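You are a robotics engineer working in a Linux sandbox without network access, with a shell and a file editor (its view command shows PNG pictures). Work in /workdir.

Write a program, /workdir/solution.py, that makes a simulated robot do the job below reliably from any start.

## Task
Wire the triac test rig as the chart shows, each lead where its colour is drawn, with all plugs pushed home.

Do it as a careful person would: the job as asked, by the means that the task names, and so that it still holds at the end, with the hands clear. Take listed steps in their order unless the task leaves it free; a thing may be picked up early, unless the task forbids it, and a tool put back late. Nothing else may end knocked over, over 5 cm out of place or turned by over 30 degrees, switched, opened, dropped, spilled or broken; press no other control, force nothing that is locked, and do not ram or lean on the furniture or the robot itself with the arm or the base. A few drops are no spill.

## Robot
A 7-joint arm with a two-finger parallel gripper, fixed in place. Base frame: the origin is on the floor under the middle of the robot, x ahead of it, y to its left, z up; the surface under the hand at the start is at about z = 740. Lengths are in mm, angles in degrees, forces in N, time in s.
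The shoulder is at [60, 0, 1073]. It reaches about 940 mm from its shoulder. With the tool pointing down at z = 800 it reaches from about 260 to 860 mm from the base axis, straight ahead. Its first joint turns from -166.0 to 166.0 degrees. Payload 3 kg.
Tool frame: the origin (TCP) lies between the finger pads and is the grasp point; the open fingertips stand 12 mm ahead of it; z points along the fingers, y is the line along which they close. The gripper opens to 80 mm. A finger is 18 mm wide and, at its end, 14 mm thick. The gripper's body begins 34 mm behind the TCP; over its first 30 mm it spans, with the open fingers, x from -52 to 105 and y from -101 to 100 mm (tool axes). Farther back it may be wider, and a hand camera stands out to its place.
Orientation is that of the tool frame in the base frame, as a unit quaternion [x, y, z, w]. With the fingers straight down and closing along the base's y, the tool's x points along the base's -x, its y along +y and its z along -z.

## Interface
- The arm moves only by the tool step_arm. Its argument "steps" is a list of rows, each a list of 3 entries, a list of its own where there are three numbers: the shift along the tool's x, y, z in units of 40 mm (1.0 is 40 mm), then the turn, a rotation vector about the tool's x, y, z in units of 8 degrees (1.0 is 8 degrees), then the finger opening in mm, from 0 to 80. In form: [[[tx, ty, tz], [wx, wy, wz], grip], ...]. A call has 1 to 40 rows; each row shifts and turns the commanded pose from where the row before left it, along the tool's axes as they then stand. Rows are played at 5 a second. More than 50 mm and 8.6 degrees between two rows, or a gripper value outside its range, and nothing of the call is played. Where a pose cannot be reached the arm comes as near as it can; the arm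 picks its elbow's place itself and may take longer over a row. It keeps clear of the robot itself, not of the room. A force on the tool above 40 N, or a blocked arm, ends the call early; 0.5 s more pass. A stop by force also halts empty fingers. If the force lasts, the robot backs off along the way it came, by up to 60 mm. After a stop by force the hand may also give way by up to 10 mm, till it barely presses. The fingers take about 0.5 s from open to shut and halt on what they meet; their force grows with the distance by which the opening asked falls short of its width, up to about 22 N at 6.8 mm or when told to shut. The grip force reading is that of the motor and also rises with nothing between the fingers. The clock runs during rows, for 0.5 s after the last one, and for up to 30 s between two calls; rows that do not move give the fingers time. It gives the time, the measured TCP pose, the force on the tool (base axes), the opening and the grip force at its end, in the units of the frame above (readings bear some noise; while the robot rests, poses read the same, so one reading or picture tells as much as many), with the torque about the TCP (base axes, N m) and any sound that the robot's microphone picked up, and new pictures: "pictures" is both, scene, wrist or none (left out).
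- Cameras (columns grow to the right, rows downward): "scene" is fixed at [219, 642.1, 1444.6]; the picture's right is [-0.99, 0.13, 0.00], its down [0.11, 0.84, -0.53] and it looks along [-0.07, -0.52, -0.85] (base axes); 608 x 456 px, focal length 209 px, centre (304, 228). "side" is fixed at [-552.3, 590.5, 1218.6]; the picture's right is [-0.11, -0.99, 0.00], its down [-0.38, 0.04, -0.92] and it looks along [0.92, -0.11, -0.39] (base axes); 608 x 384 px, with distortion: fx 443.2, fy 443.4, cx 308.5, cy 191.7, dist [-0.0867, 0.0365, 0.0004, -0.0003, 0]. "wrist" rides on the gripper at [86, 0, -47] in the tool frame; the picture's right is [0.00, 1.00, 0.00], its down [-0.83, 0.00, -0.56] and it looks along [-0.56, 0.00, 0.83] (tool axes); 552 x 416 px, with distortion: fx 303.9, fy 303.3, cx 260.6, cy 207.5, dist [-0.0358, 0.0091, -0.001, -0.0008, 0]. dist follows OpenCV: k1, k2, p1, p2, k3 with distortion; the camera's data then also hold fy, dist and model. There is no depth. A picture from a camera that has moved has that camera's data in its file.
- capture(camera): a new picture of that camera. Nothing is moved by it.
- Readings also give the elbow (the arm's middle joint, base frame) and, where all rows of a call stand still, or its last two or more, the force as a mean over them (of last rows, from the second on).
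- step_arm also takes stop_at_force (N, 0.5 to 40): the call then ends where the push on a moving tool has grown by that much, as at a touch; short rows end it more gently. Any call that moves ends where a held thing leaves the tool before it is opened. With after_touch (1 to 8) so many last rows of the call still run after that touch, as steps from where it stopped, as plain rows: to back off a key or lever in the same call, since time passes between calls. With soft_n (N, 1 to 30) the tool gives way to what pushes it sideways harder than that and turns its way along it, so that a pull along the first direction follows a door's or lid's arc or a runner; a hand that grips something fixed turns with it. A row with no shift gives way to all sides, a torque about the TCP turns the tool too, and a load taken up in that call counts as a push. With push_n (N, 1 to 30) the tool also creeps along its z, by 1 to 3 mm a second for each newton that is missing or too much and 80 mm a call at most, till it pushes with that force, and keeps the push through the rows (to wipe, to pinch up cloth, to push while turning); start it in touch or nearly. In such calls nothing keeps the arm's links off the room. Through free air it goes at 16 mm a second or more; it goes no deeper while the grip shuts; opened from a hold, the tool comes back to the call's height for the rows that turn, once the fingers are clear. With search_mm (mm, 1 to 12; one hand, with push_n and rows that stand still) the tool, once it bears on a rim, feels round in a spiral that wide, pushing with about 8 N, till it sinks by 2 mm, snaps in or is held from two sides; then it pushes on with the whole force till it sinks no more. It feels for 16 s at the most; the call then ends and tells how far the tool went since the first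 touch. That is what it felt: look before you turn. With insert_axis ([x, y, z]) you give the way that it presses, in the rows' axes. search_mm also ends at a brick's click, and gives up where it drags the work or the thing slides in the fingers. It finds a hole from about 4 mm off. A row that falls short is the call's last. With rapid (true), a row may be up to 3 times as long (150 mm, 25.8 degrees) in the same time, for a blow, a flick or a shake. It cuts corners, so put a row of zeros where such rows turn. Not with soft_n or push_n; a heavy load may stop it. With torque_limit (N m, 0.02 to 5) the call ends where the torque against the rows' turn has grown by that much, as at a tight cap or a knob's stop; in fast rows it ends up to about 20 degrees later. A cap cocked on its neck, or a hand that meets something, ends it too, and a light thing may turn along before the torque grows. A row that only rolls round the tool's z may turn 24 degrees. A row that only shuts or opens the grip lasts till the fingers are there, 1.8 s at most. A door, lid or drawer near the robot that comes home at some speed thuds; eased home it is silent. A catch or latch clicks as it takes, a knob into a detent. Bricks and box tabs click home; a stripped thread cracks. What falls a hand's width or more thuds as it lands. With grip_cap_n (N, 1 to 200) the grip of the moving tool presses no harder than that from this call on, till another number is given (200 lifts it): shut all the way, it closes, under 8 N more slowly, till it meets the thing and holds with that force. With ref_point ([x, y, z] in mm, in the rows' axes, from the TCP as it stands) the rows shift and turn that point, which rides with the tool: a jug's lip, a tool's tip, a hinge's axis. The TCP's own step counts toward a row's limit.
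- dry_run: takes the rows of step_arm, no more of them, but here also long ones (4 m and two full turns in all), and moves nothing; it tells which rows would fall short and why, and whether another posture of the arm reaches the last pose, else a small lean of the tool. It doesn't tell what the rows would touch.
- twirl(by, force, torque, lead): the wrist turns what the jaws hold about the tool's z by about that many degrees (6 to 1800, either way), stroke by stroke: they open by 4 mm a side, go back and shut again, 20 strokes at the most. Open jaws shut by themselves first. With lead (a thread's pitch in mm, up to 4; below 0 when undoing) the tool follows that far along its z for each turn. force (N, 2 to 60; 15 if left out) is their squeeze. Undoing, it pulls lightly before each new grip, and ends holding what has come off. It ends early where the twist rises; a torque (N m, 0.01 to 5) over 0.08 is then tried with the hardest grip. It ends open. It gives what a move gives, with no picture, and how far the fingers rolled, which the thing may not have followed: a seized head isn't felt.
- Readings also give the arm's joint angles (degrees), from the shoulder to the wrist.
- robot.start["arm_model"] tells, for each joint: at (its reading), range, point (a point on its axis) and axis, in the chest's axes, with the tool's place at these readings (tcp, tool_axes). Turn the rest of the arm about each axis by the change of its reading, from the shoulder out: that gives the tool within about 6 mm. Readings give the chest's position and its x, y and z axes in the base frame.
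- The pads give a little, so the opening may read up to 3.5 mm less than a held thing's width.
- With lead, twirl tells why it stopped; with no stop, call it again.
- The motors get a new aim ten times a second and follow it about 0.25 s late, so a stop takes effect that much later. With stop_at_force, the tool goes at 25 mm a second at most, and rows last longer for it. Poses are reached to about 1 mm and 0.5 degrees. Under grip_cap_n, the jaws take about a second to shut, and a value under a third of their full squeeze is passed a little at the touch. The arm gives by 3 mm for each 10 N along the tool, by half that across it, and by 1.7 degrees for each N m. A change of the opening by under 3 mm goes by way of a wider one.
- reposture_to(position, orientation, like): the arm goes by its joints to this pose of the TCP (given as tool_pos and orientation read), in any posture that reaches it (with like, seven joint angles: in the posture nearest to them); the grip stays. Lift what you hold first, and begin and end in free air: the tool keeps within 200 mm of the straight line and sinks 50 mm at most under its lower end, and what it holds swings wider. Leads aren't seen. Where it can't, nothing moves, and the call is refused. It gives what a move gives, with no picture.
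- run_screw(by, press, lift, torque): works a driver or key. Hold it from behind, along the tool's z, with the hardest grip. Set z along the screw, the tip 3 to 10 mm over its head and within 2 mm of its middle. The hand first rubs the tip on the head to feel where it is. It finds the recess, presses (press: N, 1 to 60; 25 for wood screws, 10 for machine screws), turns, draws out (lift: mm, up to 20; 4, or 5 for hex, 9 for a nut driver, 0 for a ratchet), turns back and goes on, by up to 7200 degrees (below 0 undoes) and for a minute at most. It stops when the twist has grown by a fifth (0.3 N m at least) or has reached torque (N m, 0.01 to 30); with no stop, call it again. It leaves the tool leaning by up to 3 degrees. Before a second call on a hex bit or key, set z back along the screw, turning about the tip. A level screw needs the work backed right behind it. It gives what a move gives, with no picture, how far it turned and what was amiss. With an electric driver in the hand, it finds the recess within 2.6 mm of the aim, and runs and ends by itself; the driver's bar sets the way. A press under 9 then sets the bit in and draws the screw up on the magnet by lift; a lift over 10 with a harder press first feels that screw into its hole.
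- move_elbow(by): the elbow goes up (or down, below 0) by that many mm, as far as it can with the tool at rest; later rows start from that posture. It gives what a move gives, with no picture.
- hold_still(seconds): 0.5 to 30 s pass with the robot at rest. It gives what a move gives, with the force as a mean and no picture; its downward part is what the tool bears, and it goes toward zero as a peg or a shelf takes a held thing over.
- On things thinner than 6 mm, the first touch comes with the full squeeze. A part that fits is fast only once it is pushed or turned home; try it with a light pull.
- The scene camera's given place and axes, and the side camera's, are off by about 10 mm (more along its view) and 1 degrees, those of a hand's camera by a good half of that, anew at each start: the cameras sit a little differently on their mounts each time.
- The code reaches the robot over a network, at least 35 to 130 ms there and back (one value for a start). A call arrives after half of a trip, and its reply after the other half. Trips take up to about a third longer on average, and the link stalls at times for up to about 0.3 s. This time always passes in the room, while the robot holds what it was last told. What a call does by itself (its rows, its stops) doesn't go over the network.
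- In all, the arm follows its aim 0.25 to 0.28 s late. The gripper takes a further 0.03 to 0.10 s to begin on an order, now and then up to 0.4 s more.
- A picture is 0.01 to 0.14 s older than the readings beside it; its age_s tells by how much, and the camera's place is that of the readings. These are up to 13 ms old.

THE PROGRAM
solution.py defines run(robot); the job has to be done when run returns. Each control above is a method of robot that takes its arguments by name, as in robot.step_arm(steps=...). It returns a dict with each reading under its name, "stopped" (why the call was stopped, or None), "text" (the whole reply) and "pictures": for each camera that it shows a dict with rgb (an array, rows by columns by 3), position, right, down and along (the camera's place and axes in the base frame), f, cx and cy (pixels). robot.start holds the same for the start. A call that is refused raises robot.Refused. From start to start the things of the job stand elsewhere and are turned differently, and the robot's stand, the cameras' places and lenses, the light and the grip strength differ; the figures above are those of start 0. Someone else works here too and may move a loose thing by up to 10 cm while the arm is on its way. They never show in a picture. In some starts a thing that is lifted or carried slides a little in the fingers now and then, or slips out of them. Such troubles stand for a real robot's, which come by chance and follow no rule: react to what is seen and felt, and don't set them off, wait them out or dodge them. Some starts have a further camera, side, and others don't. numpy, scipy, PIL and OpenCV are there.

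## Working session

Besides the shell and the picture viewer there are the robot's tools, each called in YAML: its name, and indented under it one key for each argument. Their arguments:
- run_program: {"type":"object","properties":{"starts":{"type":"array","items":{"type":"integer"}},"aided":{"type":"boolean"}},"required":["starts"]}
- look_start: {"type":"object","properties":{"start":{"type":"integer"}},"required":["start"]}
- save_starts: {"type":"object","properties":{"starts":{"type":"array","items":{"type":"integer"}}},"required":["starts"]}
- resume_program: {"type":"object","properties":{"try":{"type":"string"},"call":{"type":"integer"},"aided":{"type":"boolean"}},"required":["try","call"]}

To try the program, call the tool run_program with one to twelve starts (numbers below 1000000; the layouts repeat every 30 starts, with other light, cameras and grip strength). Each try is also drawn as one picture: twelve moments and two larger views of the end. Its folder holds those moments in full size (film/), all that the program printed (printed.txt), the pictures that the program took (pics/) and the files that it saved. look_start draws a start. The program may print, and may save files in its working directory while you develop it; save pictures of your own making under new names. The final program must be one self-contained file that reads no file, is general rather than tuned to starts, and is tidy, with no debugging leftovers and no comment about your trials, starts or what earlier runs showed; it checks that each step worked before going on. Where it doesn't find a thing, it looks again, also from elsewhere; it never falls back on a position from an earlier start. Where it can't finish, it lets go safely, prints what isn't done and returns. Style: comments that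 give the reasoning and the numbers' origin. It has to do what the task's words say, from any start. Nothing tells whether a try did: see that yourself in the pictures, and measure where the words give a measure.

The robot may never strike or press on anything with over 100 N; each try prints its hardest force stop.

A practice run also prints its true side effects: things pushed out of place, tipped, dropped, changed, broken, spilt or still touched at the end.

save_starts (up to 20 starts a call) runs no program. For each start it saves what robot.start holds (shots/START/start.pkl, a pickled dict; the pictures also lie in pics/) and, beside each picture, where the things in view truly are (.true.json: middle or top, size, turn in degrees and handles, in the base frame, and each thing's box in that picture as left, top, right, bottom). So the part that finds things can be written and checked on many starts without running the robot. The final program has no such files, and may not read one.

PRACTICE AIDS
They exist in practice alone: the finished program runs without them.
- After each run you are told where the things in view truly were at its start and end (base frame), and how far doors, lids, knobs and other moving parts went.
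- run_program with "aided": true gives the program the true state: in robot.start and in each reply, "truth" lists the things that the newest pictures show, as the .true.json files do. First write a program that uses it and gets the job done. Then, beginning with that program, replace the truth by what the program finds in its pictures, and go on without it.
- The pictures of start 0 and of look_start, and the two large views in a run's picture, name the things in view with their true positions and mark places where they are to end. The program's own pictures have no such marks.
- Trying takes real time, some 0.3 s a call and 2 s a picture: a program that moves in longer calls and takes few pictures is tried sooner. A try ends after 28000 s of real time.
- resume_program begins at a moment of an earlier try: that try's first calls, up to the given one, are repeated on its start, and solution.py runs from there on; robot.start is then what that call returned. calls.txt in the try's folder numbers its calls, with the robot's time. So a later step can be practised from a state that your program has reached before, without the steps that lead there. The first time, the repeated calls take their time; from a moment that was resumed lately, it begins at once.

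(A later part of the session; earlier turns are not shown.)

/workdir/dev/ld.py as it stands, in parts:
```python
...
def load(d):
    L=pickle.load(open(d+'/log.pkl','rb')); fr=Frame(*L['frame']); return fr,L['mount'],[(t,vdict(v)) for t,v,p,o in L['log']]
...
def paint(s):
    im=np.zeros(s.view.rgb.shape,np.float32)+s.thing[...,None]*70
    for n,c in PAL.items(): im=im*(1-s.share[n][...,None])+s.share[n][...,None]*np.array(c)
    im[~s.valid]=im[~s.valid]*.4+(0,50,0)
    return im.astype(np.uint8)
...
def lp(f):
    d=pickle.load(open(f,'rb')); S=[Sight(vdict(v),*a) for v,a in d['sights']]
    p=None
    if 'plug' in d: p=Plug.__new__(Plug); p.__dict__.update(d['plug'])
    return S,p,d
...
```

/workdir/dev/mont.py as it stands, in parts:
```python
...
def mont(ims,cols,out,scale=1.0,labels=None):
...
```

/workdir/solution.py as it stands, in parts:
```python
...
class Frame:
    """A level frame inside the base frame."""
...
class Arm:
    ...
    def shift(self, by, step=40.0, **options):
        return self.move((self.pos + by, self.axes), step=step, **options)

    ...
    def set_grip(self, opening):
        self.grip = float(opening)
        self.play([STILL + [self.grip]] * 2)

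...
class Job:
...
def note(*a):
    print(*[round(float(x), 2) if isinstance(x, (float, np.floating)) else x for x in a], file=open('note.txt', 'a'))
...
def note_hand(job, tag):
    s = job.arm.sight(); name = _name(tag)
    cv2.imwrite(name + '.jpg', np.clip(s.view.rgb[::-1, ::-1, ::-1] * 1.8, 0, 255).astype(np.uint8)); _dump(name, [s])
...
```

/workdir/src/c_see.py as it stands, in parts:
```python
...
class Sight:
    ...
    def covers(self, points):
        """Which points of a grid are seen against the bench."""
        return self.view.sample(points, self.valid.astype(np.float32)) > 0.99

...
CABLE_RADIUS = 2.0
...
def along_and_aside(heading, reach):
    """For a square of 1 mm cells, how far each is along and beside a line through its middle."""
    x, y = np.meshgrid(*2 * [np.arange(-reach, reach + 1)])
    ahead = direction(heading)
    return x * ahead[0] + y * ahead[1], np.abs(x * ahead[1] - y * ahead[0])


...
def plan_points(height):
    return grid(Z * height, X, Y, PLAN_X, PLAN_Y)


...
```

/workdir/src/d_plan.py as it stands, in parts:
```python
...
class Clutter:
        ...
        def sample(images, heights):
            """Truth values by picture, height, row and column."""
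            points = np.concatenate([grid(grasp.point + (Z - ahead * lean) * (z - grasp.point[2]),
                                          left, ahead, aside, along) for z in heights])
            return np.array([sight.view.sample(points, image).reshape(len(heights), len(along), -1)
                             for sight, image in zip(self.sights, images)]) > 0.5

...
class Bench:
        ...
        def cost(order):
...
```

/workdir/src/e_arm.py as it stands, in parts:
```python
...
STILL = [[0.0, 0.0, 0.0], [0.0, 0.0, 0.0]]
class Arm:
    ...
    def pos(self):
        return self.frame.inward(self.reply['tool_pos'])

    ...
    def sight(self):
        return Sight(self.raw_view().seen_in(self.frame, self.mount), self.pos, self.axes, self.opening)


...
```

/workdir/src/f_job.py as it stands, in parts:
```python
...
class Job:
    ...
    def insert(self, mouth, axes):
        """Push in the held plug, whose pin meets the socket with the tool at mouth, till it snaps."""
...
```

```bash
cd /workdir && cat dev/mont.py | head -30; python - <<'E'
import cv2, numpy as np
ims=[cv2.imread(f'runs/017_start89/d{n}_survey.jpg') for n in (25,29,36,39)]
cv2.imwrite('/tmp/m.png', np.vstack([np.hstack(ims[:2]), np.hstack(ims[2:])]))
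E
ls runs/017_start89/film; tail -30 runs/017_start89/moves.txt | cut -c1-200
```

```text
import sys,cv2,numpy as np
def mont(ims,cols,out,scale=1.0,labels=None):
    ims=[cv2.imread(i) if isinstance(i,str) else i for i in ims]
    ims=[cv2.resize(i,None,fx=scale,fy=scale,interpolation=cv2.INTER_CUBIC if scale>1 else cv2.INTER_AREA) for i in ims]
    H=max(i.shape[0] for i in ims);W=max(i.shape[1] for i in ims)
    ims=[cv2.copyMakeBorder(i,0,H-i.shape[0],0,W-i.shape[1],0) for i in ims]
    if labels:
        for i,l in zip(ims,labels): cv2.putText(i,str(l),(4,16),0,0.5,(0,255,255),1)
    while len(ims)%cols: ims.append(np.zeros_like(ims[0]))
    cv2.imwrite(out,np.vstack([np.hstack(ims[j:j+cols]) for j in range(0,len(ims),cols)]))
if __name__=='__main__':
    mont(sys.argv[4:],int(sys.argv[2]),sys.argv[1],float(sys.argv[3]),[s.split('/')[-1][:-4] for s in sys.argv[4:]])
00_0s.png
01_33s.png
02_83s.png
03_113s.png
04_151s.png
05_212s.png
06_294s.png
07_370s.png
08_460s.png
09_568s.png
10_750s.png
11_897s.png
      t=817.6 [  72.1 -177.    32.1] F[-0.1  0.4 -0.1] op 19.9 q[75, 24, -8, 142, 13, 15, -29] [] None []
      t=818.4 [  69.  -179.    32.4] F[ 0.5 -0.4  0.4] op 19.9 q[75, 24, -8, 142, 12, 15, -28] [] None []
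      t=819.3 [  70.1 -179.7   33.6] F[ 0.1 -0.5 -0.2] op 19.9 q[75, 23, -8, 142, 12, 15, -29] [] None []
      t=821.3 [  69.7 -178.2   15.6] F[0.1 0.1 0.2] op 19.9 q[74, 27, -7, 141, 13, 13, -29] ['stop_at_force'] None []
      t=823.7 [  70.6 -178.7   11.8] F[ 0.7 -0.6 -0.3] op 19.9 q[74, 27, -6, 141, 13, 13, -29] ['stop_at_force'] stopped in row 7: the force on the tool changed by as much as was asked; the commanded 
      t=825.0 [  70.6 -178.7   11.8] F[ 0.4 -0.1 -0. ] op 1.9 q[74, 27, -6, 141, 13, 13, -29] [] None []
      t=844.2 [ 70.4 -92.  461. ] F[0.2 0.2 0.1] op 1.9 q[79, -16, -14, 124, -16, 49, 27] ['stop_at_force'] None []
      t=852.9 [-116.  -212.   251.2] F[ 0.1 -0.2 -0.2] op 1.9 q[84, 0, 3, 134, -11, 39, 50] [] None []
      t=856.8 [  18.9 -218.4   73.8] F[0.2 0.1 0.8] op 1.9 q[82, 15, -11, 151, -20, 5, 46] [] None []
      t=859.3 [  50.6 -224.3   56.4] F[ 0.2 -0.2  0.6] op 1.9 q[64, 16, 4, 149, -5, 15, 28] ['stop_at_force'] None []
      t=860.1 [  50.  -225.4   56.4] F[-1.  0.  0.] op 1.9 q[65, 16, 4, 150, -5, 15, 28] [] None []
      t=863.4 [  50.  -224.7   19.2] F[0.  0.4 0.2] op 1.9 q[66, 23, 2, 148, -6, 9, 28] ['stop_at_force'] None []
      t=865.2 [  49.5 -225.5   17.2] F[ 0.4 -0.1  0.4] op 1.9 q[66, 23, 2, 148, -6, 9, 29] ['stop_at_force'] None []
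      t=866.5 [  49.6 -225.4   17.3] F[ 0.1 -0.1 -0.1] op 30.2 q[66, 23, 2, 148, -6, 9, 29] [] None []
      t=867.7 [  50.2 -224.4  103.1] F[-0.7  0.3 -0.4] op 30.2 q[62, 7, 7, 150, -2, 22, 26] [] None []
      t=869.0 [  50.  -224.   103.2] F[-0.1 -0.2  0. ] op 2.0 q[62, 8, 6, 150, -2, 22, 26] [] None []
      t=870.2 [  50.1 -225.5   58.4] F[ 0.5 -0.6  0.9] op 2.0 q[63, 15, 5, 150, -5, 15, 28] [] None []
      t=873.5 [  49.4 -226.2   18.5] F[ 1.  -0.1  2.2] op 2.0 q[65, 23, 3, 148, -7, 9, 30] ['stop_at_force'] None []
      t=875.1 [  49.9 -224.4   16.9] F[ 0.3 -1.   3.1] op 2.0 q[65, 23, 3, 148, -7, 9, 30] ['stop_at_force'] None []
      t=876.4 [  49.9 -225.    16.4] F[ 0.2 -0.2  0.4] op 49.9 q[65, 23, 3, 148, -7, 9, 29] [] None []
      t=878.4 [  48.9 -224.   102.3] F[-0.1  0.1 -0.1] op 49.9 q[61, 8, 8, 150, -2, 22, 26] [] None []
      t=879.6 [  49.  -224.1  102.2] F[-0.1 -0.  -0. ] op 2.4 q[61, 8, 8, 150, -3, 22, 26] [] None []
      t=881.0 [  50.2 -225.3   57.8] F[0.2 0.1 0.3] op 2.4 q[62, 16, 6, 150, -6, 15, 29] [] None []
      t=884.2 [  49.8 -224.1   27.5] F[ 0.4 -0.1  1.9] op 2.4 q[64, 21, 4, 148, -8, 11, 30] ['stop_at_force'] stopped in row 13: the force on the tool changed by as much as was asked; the commanded po
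      t=885.6 [  50.1 -224.4   27.2] F[0.4 0.1 0. ] op 75.0 q[63, 21, 4, 148, -8, 11, 30] [] None []
      t=886.7 [  50.5 -225.6  104.1] F[-0.2 -0.2  0.5] op 75.0 q[60, 7, 9, 151, -3, 22, 26] [] None []
      t=888.1 [  50.3 -225.4  103.9] F[-0.1 -0.  -0.2] op 2.5 q[60, 7, 9, 151, -3, 22, 26] [] None []
      t=894.5 [  49.1 -225.4   26. ] F[-0.4 -0.6  1.9] op 2.6 q[63, 22, 4, 148, -9, 10, 31] ['stop_at_force'] stopped in row 28: the force on the tool changed by as much as was asked; the commanded po
      t=895.7 [  49.1 -225.5   25.9] F[-0.1  0.   0.3] op 29.4 q[63, 22, 4, 148, -9, 10, 31] [] None []
      t=896.9 [  51.3 -225.   104.5] F[-0.4 -0.1 -0.4] op 29.5 q[58, 7, 10, 151, -3, 22, 26] [] None []
```

View /tmp/m.png

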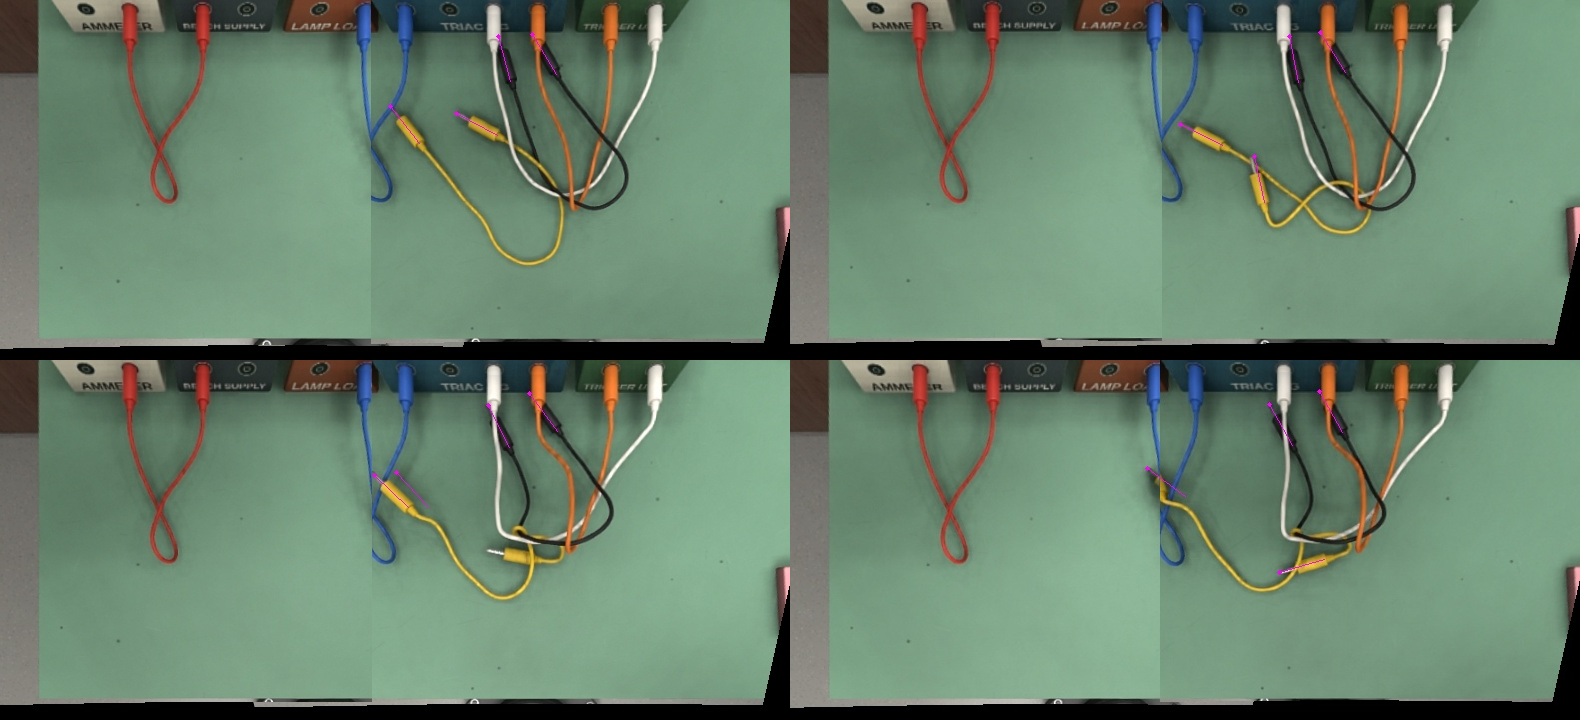

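View /workdir/runs/017_start89/film.png

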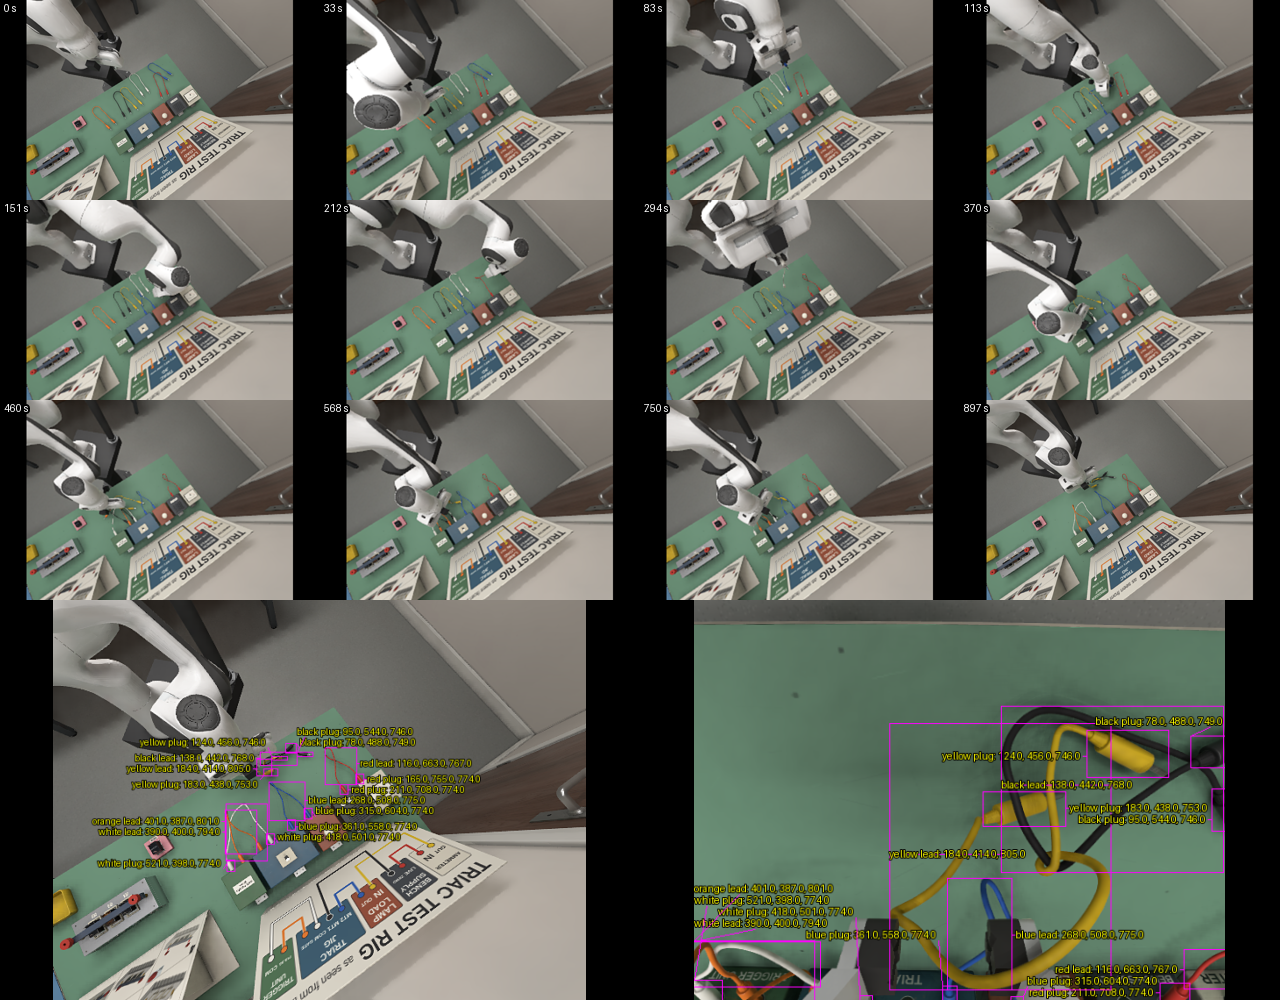

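```bash
cd /workdir && cat dev/ld.py; tail -22 runs/017_start89/calls.txt | cut -c1-150; ls runs/017_start89/pics | tail -4; python - <<'E'
import cv2, numpy as np, pickle, glob
d=pickle.load(open('runs/017_start89/d14_grasp.pkl','rb'))
ims=[np.clip(v['rgb'][::-1,::-1,::-1]*1.3,0,255).astype(np.uint8) for v,a in d['sights']]
cv2.imwrite('/tmp/m.png', np.hstack(ims))
E
```

```text
import sys,pickle,json,glob,os; sys.path.insert(0,'/workdir/dev')
from mont import *
def lib():
    ns={}
    for f in sorted(glob.glob('/workdir/src/[a-z]_*.py')): exec(compile(open(f).read(),f,'exec'),ns)
    return ns
globals().update({k:v for k,v in lib().items() if not k.startswith('__')})
np.set_printoptions(suppress=True,linewidth=170,precision=2)
def vfile(p):
    d=json.load(open(p[:-4]+'.json')); d['rgb']=cv2.imread(p)[...,::-1].copy(); return View(d)
def vdict(d):
    v=View.__new__(View); v.__dict__.update(d); return v
def bgr(im): return np.ascontiguousarray(im[...,::-1])
def load(d):
    L=pickle.load(open(d+'/log.pkl','rb')); fr=Frame(*L['frame']); return fr,L['mount'],[(t,vdict(v)) for t,v,p,o in L['log']]
PAL={'red':(0,0,255),'orange':(0,140,255),'yellow':(0,255,255),'blue':(255,80,0),'white':(255,255,255),'black':(255,0,255)}
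def paint(s):
    im=np.zeros(s.view.rgb.shape,np.float32)+s.thing[...,None]*70
    for n,c in PAL.items(): im=im*(1-s.share[n][...,None])+s.share[n][...,None]*np.array(c)
    im[~s.valid]=im[~s.valid]*.4+(0,50,0)
    return im.astype(np.uint8)
def outline(im,s,p,col=(0,255,0),k=1):
    m=np.min([p.miss(s.view.pos,s.rays,q) for q in (BARREL,SLEEVE,PIN)],0).astype(np.float32)
    if k>1: m=cv2.resize(m,None,fx=k,fy=k,interpolation=cv2.INTER_LINEAR)
    cs,_=cv2.findContours((m<0).astype(np.uint8),cv2.RETR_LIST,cv2.CHAIN_APPROX_NONE); cv2.drawContours(im,cs,-1,col,1); return im
def truth(st):
    T={}
    for c in ['scene','side','wrist']:
        for t in json.load(open(f'/workdir/shots/{int(st)%30}/pics/000_{c}.true.json'))['things']:
            if 'plug' in t['name']: T[tuple(t['centre'])]=t
    return T
def lp(f):
    d=pickle.load(open(f,'rb')); S=[Sight(vdict(v),*a) for v,a in d['sights']]
    p=None
    if 'plug' in d: p=Plug.__new__(Plug); p.__dict__.update(d['plug'])
    return S,p,d
def crop(im,s,p,w=130,h=170,k=2):
    c=s.view.project(p.centre); return cv2.resize(cv2.getRectSubPix(im,(w,h),(float(c[0]),float(c[1]))),None,fx=k,fy=k,interpolation=cv2.INTER_NEAREST)
461 856.8 s step_arm
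462 859.3 s step_arm
463 860.1 s step_arm
464 863.4 s step_arm
465 865.2 s step_arm
466 866.5 s step_arm
467 867.7 s step_arm
468 869.0 s step_arm
469 870.2 s step_arm
470 873.5 s step_arm
471 875.1 s step_arm
472 876.4 s step_arm
473 878.4 s step_arm
474 879.6 s step_arm
475 881.0 s step_arm
476 884.2 s step_arm
477 885.6 s step_arm
478 886.7 s step_arm
479 888.1 s step_arm
480 894.5 s step_arm
481 895.7 s step_arm
482 896.9 s step_arm
492_wrist.json
492_wrist.png
494_wrist.json
494_wrist.png
```

View /tmp/m.png

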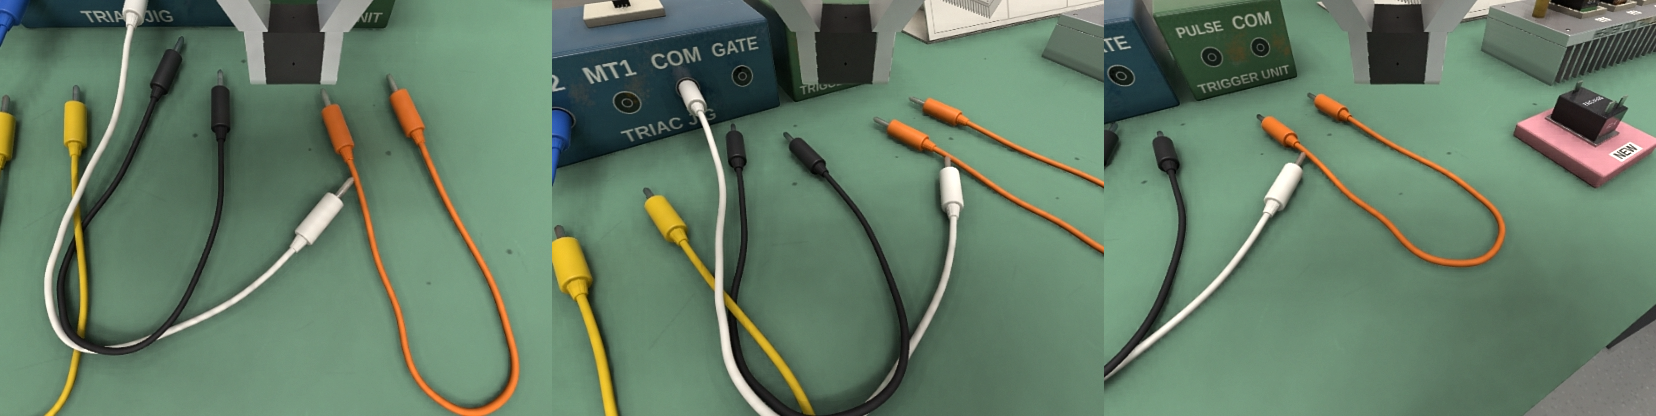

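```bash
cd /workdir && cat > /tmp/t1.py <<'E'
import sys; sys.path.insert(0,'dev')
from ld import *
def fs(sight, colour, w, reach):
    points, headings = plan_points(CABLE_RADIUS), range(-90, 90, 10)
    own = sight.view.sample(points, sight.share[colour])
    busy = np.maximum(sight.view.sample(points, sight.thing), ~sight.covers(points))
    scores = []
    for heading in headings:
        along, aside = along_and_aside(heading, 28)
        core, beside = (np.abs(along) < 11) & (aside < 1.5), (np.abs(along) < 13) & (aside > 5) & (aside < reach)
        scores.append(cv2.filter2D(own, -1, np.float32(core / core.sum()))
                      - w * cv2.filter2D(busy, -1, np.float32(beside / beside.sum())))
    best, out = np.max(scores, 0), []
    for _ in range(6):
        _, score, _, (column, row) = cv2.minMaxLoc(best)
        out.append((round(score,2), *points[row,column,:2].astype(int).tolist(), headings[np.argmax([s[row, column] for s in scores])]))
        cv2.circle(best, (column, row), 20, -1, -1)
    return out
ims=[]
for n in (16,29,39):
    S,_,d=lp(f'runs/017_start89/d{n}_survey.pkl')
    for s in S:
        if s.view.pos[0]>0:
            ims.append(paint(s)[::-1,::-1])
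            for w,r in ((8,99),(4,22)): print(n,w,r,fs(s,'black',w,r))
mont(ims,3,'/tmp/m.png')
E
python /tmp/t1.py; grep -h -A5 "MOVE" runs/01[67]_*/note.txt | grep -v pic | grep -c "cost.*MOVE"; for d in runs/01[67]_*; do awk -v d=$d '/^survey/{t=$NF} /pushed.*True/{t++} /cost.*MOVE/{printf "%s taken %d: %s ->", d, t, substr($0,8,60); w=1; next} w&&/grasp|FAILED|gone|badfit|put down back/{print substr($0,1,60); w=0}' $d/note.txt; done
```

```text
16 8 99 [(0.97, 203, -71, 30), (0.95, 215, -91, 30), (0.93, 223, -194, -70), (0.91, 244, -167, 0), (0.77, 193, -53, 30), (0.58, 182, -35, 30)]
16 4 22 [(0.97, 203, -71, 30), (0.95, 218, -96, 30), (0.95, 244, -165, 0), (0.93, 223, -194, -70), (0.81, 193, -53, 30), (0.66, 182, -36, 30)]
29 8 99 [(0.38, 209, -73, 40), (0.32, 191, -48, 30), (0.19, 223, -92, 30), (0.12, 253, -152, -10), (0.04, 236, -173, -60), (0.0, -151, -49, 80)]
29 4 22 [(0.9, 210, -74, 40), (0.77, 197, -57, 40), (0.75, 242, -169, -50), (0.6, 253, -151, -10), (0.48, 222, -91, 30), (0.45, 224, -178, -90)]
39 8 99 [(0.25, 187, -49, 30), (0.21, 134, -57, 20), (0.15, 150, -107, 0), (0.15, 146, -85, 20), (0.02, 118, -30, 0), (0.0, -138, -156, -80)]
39 4 22 [(0.88, 148, -119, -20), (0.76, 150, -99, 10), (0.47, 144, -79, 20), (0.42, 132, -52, 10), (0.38, 187, -49, 30), (0.25, 117, -30, 0)]
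19
runs/017_start81 taken 3:  along 8 skew -36 tilt 0 open 40 w 12 lift 4.3 cost 7.5 MOVE ->    [pic 13 grasp]
runs/017_start81 taken 10:  along 12 skew 12 tilt 0 open 22 w 12 lift 4.3 cost 6.5 MOVE ->    [pic 33 grasp]
runs/017_start81 taken 11:  along -4 skew 0 tilt 0 open 24 w 12 lift 4.3 cost 0.0 MOVE ->    [pic 43 grasp]
runs/017_start82 taken 1:  along -4 skew 0 tilt 0 open 24 w 12 lift 4.3 cost 0.0 MOVE ->    [pic 04 grasp]
runs/017_start82 taken 1:  along -4 skew 0 tilt 0 open 24 w 12 lift 4.3 cost 0.0 MOVE ->    [pic 08 grasp]
runs/017_start82 taken 4:  along -4 skew 24 tilt 0 open 33 w 12 lift 4.3 cost 3.0 MOVE ->    [pic 19 grasp]
runs/017_start82 taken 5:  along -4 skew 0 tilt 0 open 24 w 12 lift 4.3 cost 0.0 MOVE ->    [pic 25 grasp]
runs/017_start82 taken 10:  along 4 skew 0 tilt 0 open 18 w 12 lift 4.3 cost 3.0 MOVE ->    [pic 48 grasp]
runs/017_start83 taken 10:  along 12 skew -24 tilt 0 open 27 w 12 lift 4.3 cost 8.0 MOV ->    [pic 37 grasp]
runs/017_start85 taken 5:  along -4 skew 0 tilt 0 open 24 w 12 lift 4.3 cost 0.0 MOVE ->    [pic 14 grasp]
runs/017_start85 taken 5:  along -4 skew 0 tilt 0 open 24 w 12 lift 4.3 cost 0.0 MOVE ->    [pic 18 grasp]
runs/017_start85 taken 5:  along -4 skew 0 tilt 0 open 24 w 12 lift 4.3 cost 0.0 MOVE ->    [pic 22 grasp]
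runs/017_start86 taken 4:  along 12 skew -12 tilt 0 open 28 w 12 lift 4.3 cost 5.5 MOV ->    [pic 13 grasp]
runs/017_start86 taken 9:  along 4 skew 0 tilt 0 open 24 w 12 lift 4.3 cost 2.0 MOVE ->    [pic 28 grasp]
runs/017_start87 taken 1:  along -4 skew 0 tilt 0 open 24 w 12 lift 4.3 cost 0.0 MOVE ->    [pic 04 grasp]
runs/017_start87 taken 1:  along -8 skew 0 tilt 0 open 24 w 12 lift 4.3 cost 1.0 MOVE ->    [pic 08 grasp]
runs/017_start87 taken 9:  along -4 skew 0 tilt 0 open 24 w 12 lift 4.3 cost 0.0 MOVE ->    [pic 40 grasp]
runs/017_start88 taken 1:  along -8 skew 0 tilt 0 open 24 w 12 lift 4.3 cost 1.0 MOVE ->    [pic 04 grasp]
runs/017_start89 taken 8:  along 12 skew -12 tilt 5 open 22 w 12 lift 4.3 cost 7.0 MOV ->    [pic 26 grasp]
```

View /tmp/m.png

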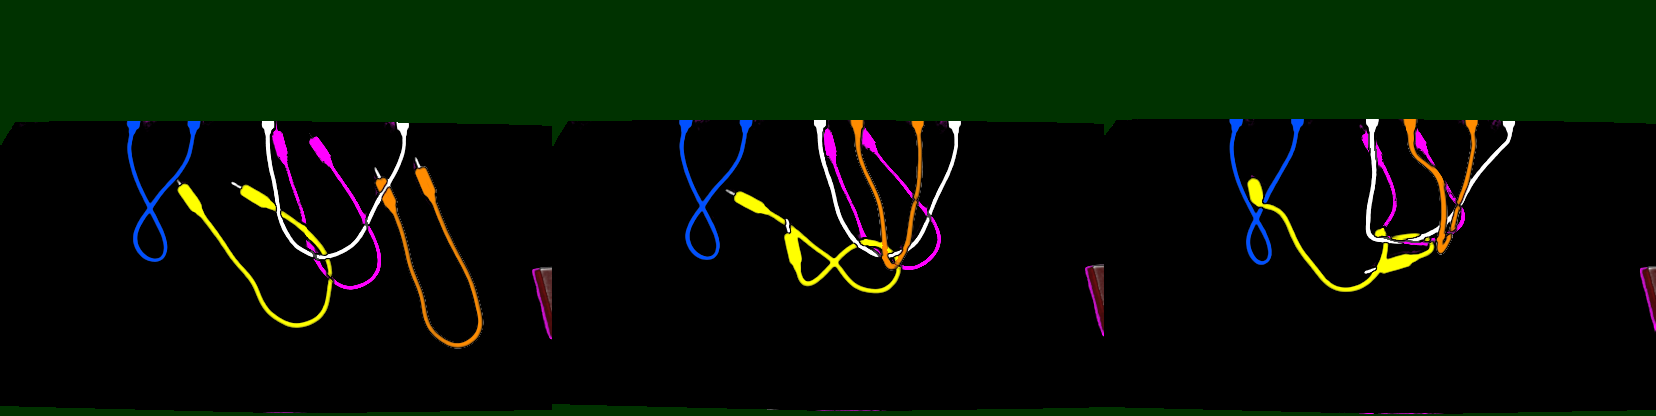

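```bash
cd /workdir && python dev/mont.py /tmp/m.png 2 0.9 runs/017_start82/d04_grasp.jpg runs/017_start82/d05_grasp.jpg runs/017_start85/d14_grasp.jpg runs/017_start85/d15_grasp.jpg runs/017_start87/d04_grasp.jpg runs/017_start87/d05_grasp.jpg runs/017_start88/d04_grasp.jpg runs/017_start82/d25_grasp.jpg; sed -n 3,40p runs/017_start82/note.txt | grep -v pic | cut -c1-150
```

```text
survey t=34 blu(-271,-134,30) blu(-229,-110,30) red(-174,-156,32) red(-133,-131,32) whi(-85,-49,-9) whi(-38,-57,-8) yel(17,-99,14) yel(64,-88,14) bla(
order ('red', 'yellow', 'black', 'orange', 'white', 'blue') {}
try red [-132.7 -131.4    6. ] 32.18
  seen Plug red [-132.9 -131.     6. ] 31.63 -0.3 0.92 3
  grasp along -4 skew 0 tilt 10 open 24 w 12 lift 1.0 cost 0.0 socket 1 place [-148. -150.    6.]
  pushed [-1.  -1.  -0.2] True [-0.8 -1.6 -1.2] [0. 0. 0.]
try red [-148. -150.    6.] -0.0
  seen Plug red [-150.6 -158.8    6.3] -16.13 -0.8 0.89 3
  grasp along -4 skew 0 tilt 0 open 24 w 12 lift 4.3 cost 0.0 MOVE
  put down  [-152. -150.    6.] 10.7
try red [-152. -150.    6.] -0.0
  seen Plug red [-133.7 -139.     6.1] -52.38 -0.7 0.91 3
  grasp None MOVE
check empty [0, 2, 3, 4, 5, 6, 7, 8, 9, 10, 11] 0: 1:-13.5/-13.8 2: 3: 4: 5: 6: 7: 8: 9: 10: 11:
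survey t=148 blu(-271,-134,30) blu(-229,-110,29) red(-134,-139,-52) whi(-82,-41,-25) whi(-36,-58,-37) yel(17,-99,13) yel(63,-88,12) bla(133,-73,14) bl
try red [-134.1 -139.2    6. ] -51.99
  seen Plug red [-133.6 -139.2    6.2] -52.35 -0.87 0.91 3
  grasp along -4 skew 0 tilt 0 open 24 w 12 lift 4.3 cost 0.0 MOVE
  put down  [-173. -114.    6.] 10.7
try red [-173. -114.    6.] -0.0
  seen Plug red [-169.5 -109.3    6.2] -15.29 -0.72 0.92 3
  grasp along -4 skew 0 tilt 10 open 24 w 12 lift 1.0 cost 0.0 socket 2 place None
  pushed [-0.4 -0.2 -1.2] True [-1.6 -1.1 -0.4] [-0.5  0.  -0.1]
survey t=222 blu(-271,-134,30) blu(-229,-110,29) whi(-82,-41,-25) whi(-36,-57,-37) yel(17,-99,14) yel(64,-88,13) bla(133,-72,14) bla(179,-61,14) ora(2
```

View /tmp/m.png

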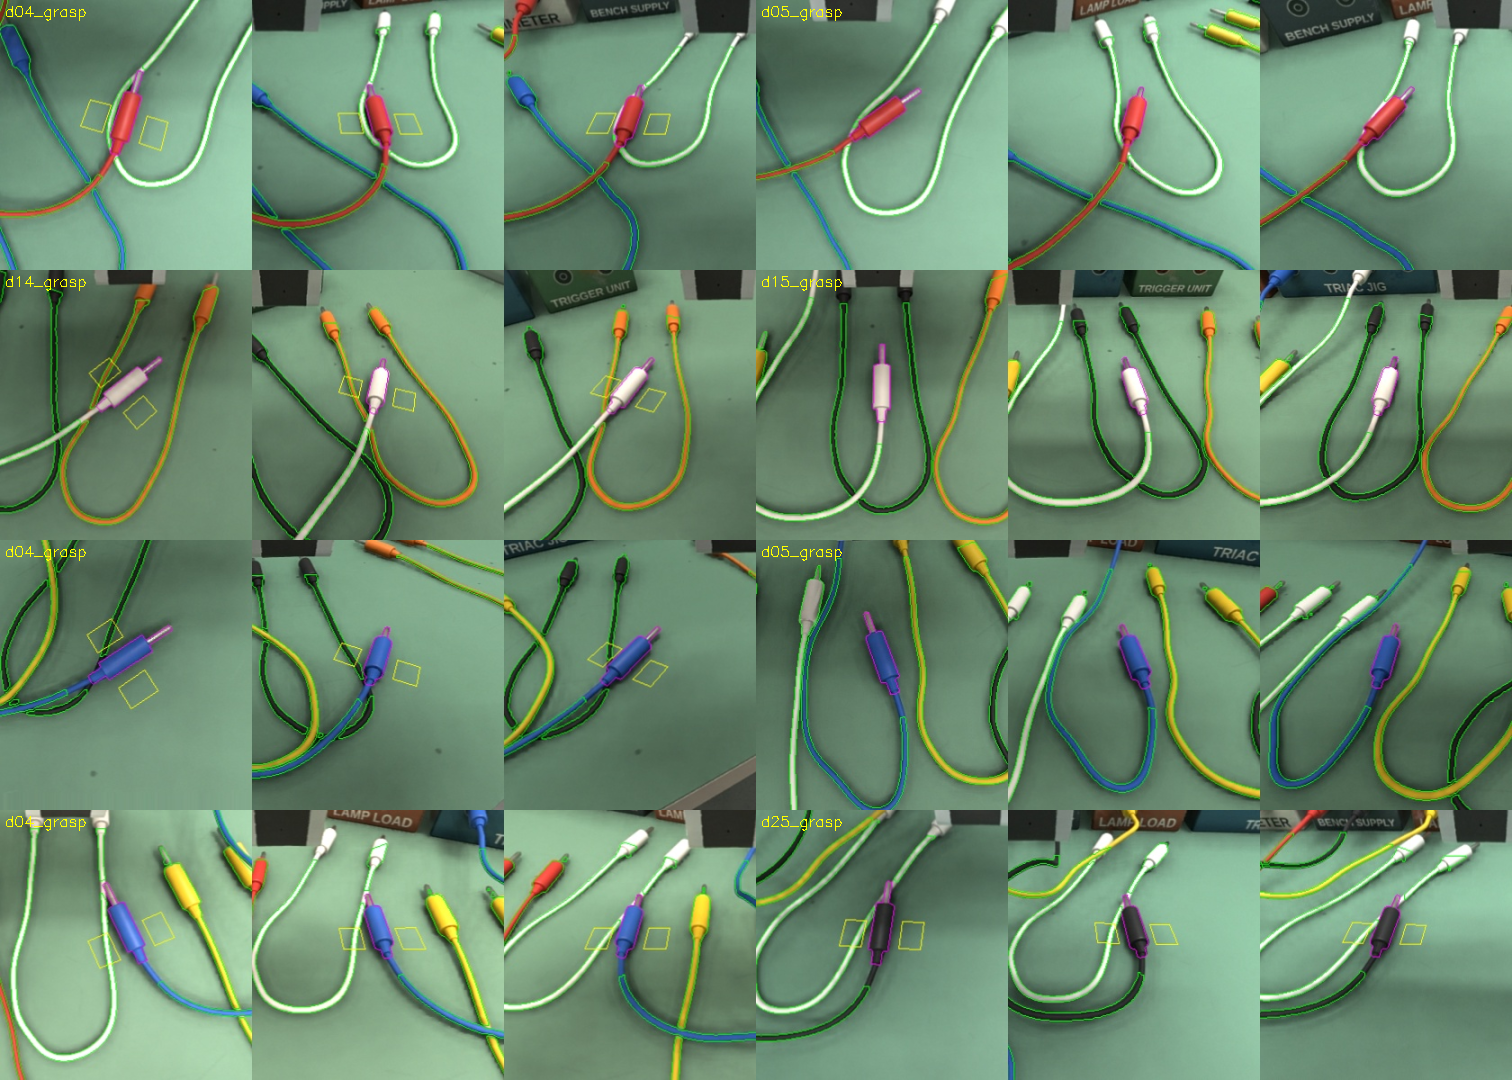

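```bash
cd /workdir && cat dev/build.py; cp -r src /tmp/src_v4; cat > dev/snip.py <<'E'
"""usage: snip.py RUN_DIR snippet.py -> solution.py = dev build + a job set up as in that run + the snippet's test(job)"""
import sys, subprocess, re
subprocess.run([sys.executable, 'dev/build.py'], check=True)
line = open(sys.argv[1] + '/note.txt').readline()
origin, mount = [[float(x) for x in m.split()] for m in re.findall(r'\[(.*?)\]', line)]
turn = float(re.search(r'\] (\S+) \[', line).group(1))
open('solution.py', 'a').write(open(sys.argv[2]).read() + f'''

def run(robot):
    job = Job(robot)
    job.arm.frame, job.arm.mount = Frame({origin}, {turn}), np.array({mount})
    job.wiring = 'yellow red red black yellow blue blue black white orange orange white'.split()
    test(job)
''')
E
cat > /tmp/s1.py <<'E'

def test(job):
    arm = job.arm
    arm.grip = 30.0
    note_hand(job, 'a')
    for dz in (60, 60, 60, 60):
        arm.shift(dz * Z, step=15.0)
        note_hand(job, 'up')
        print(arm.pos, arm.force)
    arm.set_grip(0)
    print(arm.opening)
E
python dev/snip.py runs/017_start89 /tmp/s1.py && tail -22 solution.py
```

```text
import sys,glob,re
src=''.join(open(f).read() for f in sorted(glob.glob('/workdir/src/[a-z]_*.py')))
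if 'final' in sys.argv: src=''.join(l for l in src.splitlines(True) if not l.rstrip().endswith('# DEV'))
else: src+=open('/workdir/dev/hooks.py').read()
for a in sys.argv[1:]:
    if a.endswith('.py'): src+='\n'+open(a).read()
compile(src,'s','exec'); open('/workdir/solution.py','w').write(src); print(len(src.splitlines()),'lines')
1555 lines
def _keep(self, view, *a):
    self.args = a; _init(self, view, *a)
Sight.__init__ = _keep


def test(job):
    arm = job.arm
    arm.grip = 30.0
    note_hand(job, 'a')
    for dz in (60, 60, 60, 60):
        arm.shift(dz * Z, step=15.0)
        note_hand(job, 'up')
        print(arm.pos, arm.force)
    arm.set_grip(0)
    print(arm.opening)


def run(robot):
    job = Job(robot)
    job.arm.frame, job.arm.mount = Frame([335.7, 596.7, 740.6], -44.93), np.array([0.7, -6.5, -1.6, 0.1, -0.2, -0.2])
    job.wiring = 'yellow red red black yellow blue blue black white orange orange white'.split()
    test(job)
```

resume_program:
  try: "017_start89"
  call: 467

```text
start 89: the program ran to its end; ended at 889 s after 10 calls; force stops 0; side effects: none; picture: runs/018_start89/film.png
truly, at the start (base frame, mm): red lead middle [112.0, 600.0, 743.0]; red plug middle [192.0, 673.0, 746.0], turned -61.0 degrees; red plug middle [216.0, 631.0, 746.0], turned -61.0 degrees; yellow lead middle [257.0, 402.0, 744.0]; yellow plug middle [296.0, 503.0, 746.0], turned -33.0 degrees; yellow plug middle [334.0, 476.0, 746.0], turned -35.0 degrees; blue lead middle [25.0, 559.0, 744.0]; blue plug middle [43.0, 666.0, 746.0], turned -24.0 degrees; blue plug middle [88.0, 646.0, 746.0], turned -21.0 degrees; black lead middle [302.0, 356.0, 744.0]; black plug middle [363.0, 440.0, 746.0], turned -50.0 degrees; black plug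 middle [399.0, 409.0, 746.0], turned -47.0 degrees; white lead middle [144.0, 437.0, 743.0]; white plug middle [199.0, 530.0, 746.0], turned -43.0 degrees; white plug middle [234.0, 497.0, 746.0], turned -43.0 degrees; orange lead middle [422.0, 251.0, 743.0]
truly, at the end (base frame, mm): red lead middle [117.0, 631.0, 749.0]; red plug middle [207.0, 704.0, 774.0], turned -46.0 degrees; red plug middle [17.0, 690.0, 746.0], turned 57.0 degrees; yellow lead middle [257.0, 402.0, 744.0]; yellow plug middle [296.0, 503.0, 746.0], turned -32.0 degrees; yellow plug middle [334.0, 476.0, 746.0], turned -34.0 degrees; blue lead middle [266.0, 512.0, 768.0]; blue plug middle [361.0, 558.0, 774.0], turned -45.0 degrees; blue plug middle [315.0, 605.0, 774.0], turned 135.0 degrees; black lead middle [302.0, 356.0, 744.0]; black plug middle [363.0, 440.0, 746.0], turned -50.0 degrees; black plug middle [399.0, 409.0, 746.0], turned -47.0 degrees; white lead middle [144.0, 437.0, 743.0]; white plug middle [199.0, 530.0, 746.0], turned -43.0 degrees; white plug middle [234.0, 497.0, 746.0], turned -43.0 degrees; orange lead middle [354.0, 381.0, 766.0]
[ 143.9 -145.7  355.5] [ 0.8 -0.1 -0.2]
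[ 145.  -146.3  416.8] [-0.7  1.3 -0.4]
[ 144.6 -145.9  476.1] [-0.1  0.   0.9]
[ 143.6 -145.7  537.4] [ 0.2 -0.4  0.3]
0.0
```

```bash
cd /workdir && grep -c "STILL HELD" runs/*/note.txt | grep -v ":0"; grep -A8 "DRAW OUT" runs/01[0-7]_*/note.txt | grep -E "DRAW|picked|put down|STILL|FAILED|grasp " | grep -v pic\ | cut -c6-130 | tail -60; python - <<'E'
import cv2
im=cv2.imread('runs/017_start89/film.png'); print(im.shape)
c=im[780:1000,830:1150]
cv2.imwrite('/tmp/m.png',cv2.resize(c,None,fx=3,fy=3,interpolation=cv2.INTER_CUBIC))
E
```

```text
runs/017_start89/note.txt:3
016_start75/note.txt-  grasp None
016_start75/note.txt:DRAW OUT blue
016_start75/note.txt-  grasp ('along -5 skew 15 tilt 0 open 13 w 4 lift -1.5 cost 2.6', [2, 4])
016_start75/note.txt-  picked [-1.   0.1  0.5] 2.0 [0.1 0.1 0.2]
016_start75/note.txt-  put down  [ 190. -225.    2.] 2.0
016_start75/note.txt:DRAW OUT white
016_start75/note.txt-  grasp None
016_start75/note.txt-  grasp None
016_start75/note.txt:DRAW OUT white
016_start75/note.txt-  grasp None
016_start75/note.txt:DRAW OUT white
016_start75/note.txt-  grasp None
016_start75/note.txt:DRAW OUT white
016_start75/note.txt-  grasp None
016_start75/note.txt:DRAW OUT white
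016_start75/note.txt-  grasp None
016_start75/note.txt-  grasp None
016_start75/note.txt:DRAW OUT white
016_start75/note.txt-  grasp None
016_start75/note.txt:DRAW OUT white
016_start75/note.txt-  grasp None
016_start75/note.txt-  grasp ('along -5 skew -15 tilt 14 open 18 w 4 lift -1.5 cost 3.9', [0, 0])
016_start75/note.txt-  picked [-0.9 -0.3  0.6] 2.5 [0.3 0.2 0.3]
016_start75/note.txt-  put down  [ 190. -225.    2.] 2.2
016_start77/note.txt:DRAW OUT white
016_start77/note.txt-  grasp ('along 0 skew 0 tilt 0 open 18 w 4 lift -1.5 cost 0.2', [0, 0])
016_start77/note.txt-  picked [-0.3  0.9  0.7] 2.2 [0.4 0.2 2.6]
016_start77/note.txt-  put down  [ 190. -225.    2.] 2.0
017_start78/note.txt:DRAW OUT black
017_start78/note.txt-  grasp None
017_start78/note.txt-  grasp along -5 skew 0 tilt 0 open 20 w 4 lift -1.0 cost 0.7
017_start78/note.txt-  picked [-0.5  1.4  0.9] 2.2 [0.  0.1 3.2]
017_start78/note.txt-  put down  [  50. -225.    2.] 1.9
017_start81/note.txt:DRAW OUT black
017_start81/note.txt-  grasp along -5 skew 0 tilt 0 open 20 w 4 lift -1.0 cost 0.7
017_start81/note.txt-  picked [ 1.9 -1.3  1.1] 2.0 [ 0.3 -0.4  2.3]
017_start81/note.txt-  put down  [ 190. -225.    2.] 2.0
017_start82/note.txt:DRAW OUT white
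017_start82/note.txt-  grasp along 0 skew 0 tilt 0 open 20 w 4 lift -1.0 cost 0.2
017_start82/note.txt-  picked [0.1 0.  0.6] 1.5 [-0.3 -0.1  0.6]
017_start82/note.txt-  put down  [  50. -225.    2.] 1.5
017_start83/note.txt:DRAW OUT black
017_start83/note.txt-  grasp along 0 skew 0 tilt 0 open 20 w 4 lift -1.0 cost 0.0
017_start83/note.txt-  picked [-0.2  1.3  0.2] 2.4 [-0.2 -0.3  0.1]
017_start83/note.txt-  put down  [ 190. -225.    2.] 2.4
017_start86/note.txt:DRAW OUT white
017_start86/note.txt-  grasp along -5 skew 15 tilt 0 open 20 w 4 lift -1.0 cost 1.9
017_start86/note.txt-  picked [-0.1  0.2  0.4] 2.6 [-0.1  0.   0. ]
017_start86/note.txt-  put down  [ 190. -225.    2.] 2.2
017_start89/note.txt:DRAW OUT black
017_start89/note.txt-  picked [-0.2 -0.6 -0. ] 10.8 [ 0.1 -0.1 -0.1]
017_start89/note.txt:DRAW OUT black
017_start89/note.txt-  grasp None MOVE
017_start89/note.txt:DRAW OUT black
017_start89/note.txt:DRAW OUT yellow
017_start89/note.txt-  grasp along 0 skew 0 tilt 0 open 20 w 4 lift -0.5 cost 0.4
017_start89/note.txt-  picked [0.5 0.3 0.3] 1.9 [ 0.4 -0.1 -0. ]
017_start89/note.txt-  put down  [  50. -225.    2.] 1.9
017_start89/note.txt-  STILL HELD 2.0
017_start89/note.txt-  STILL HELD 2.4
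(1000, 1280, 3)
```

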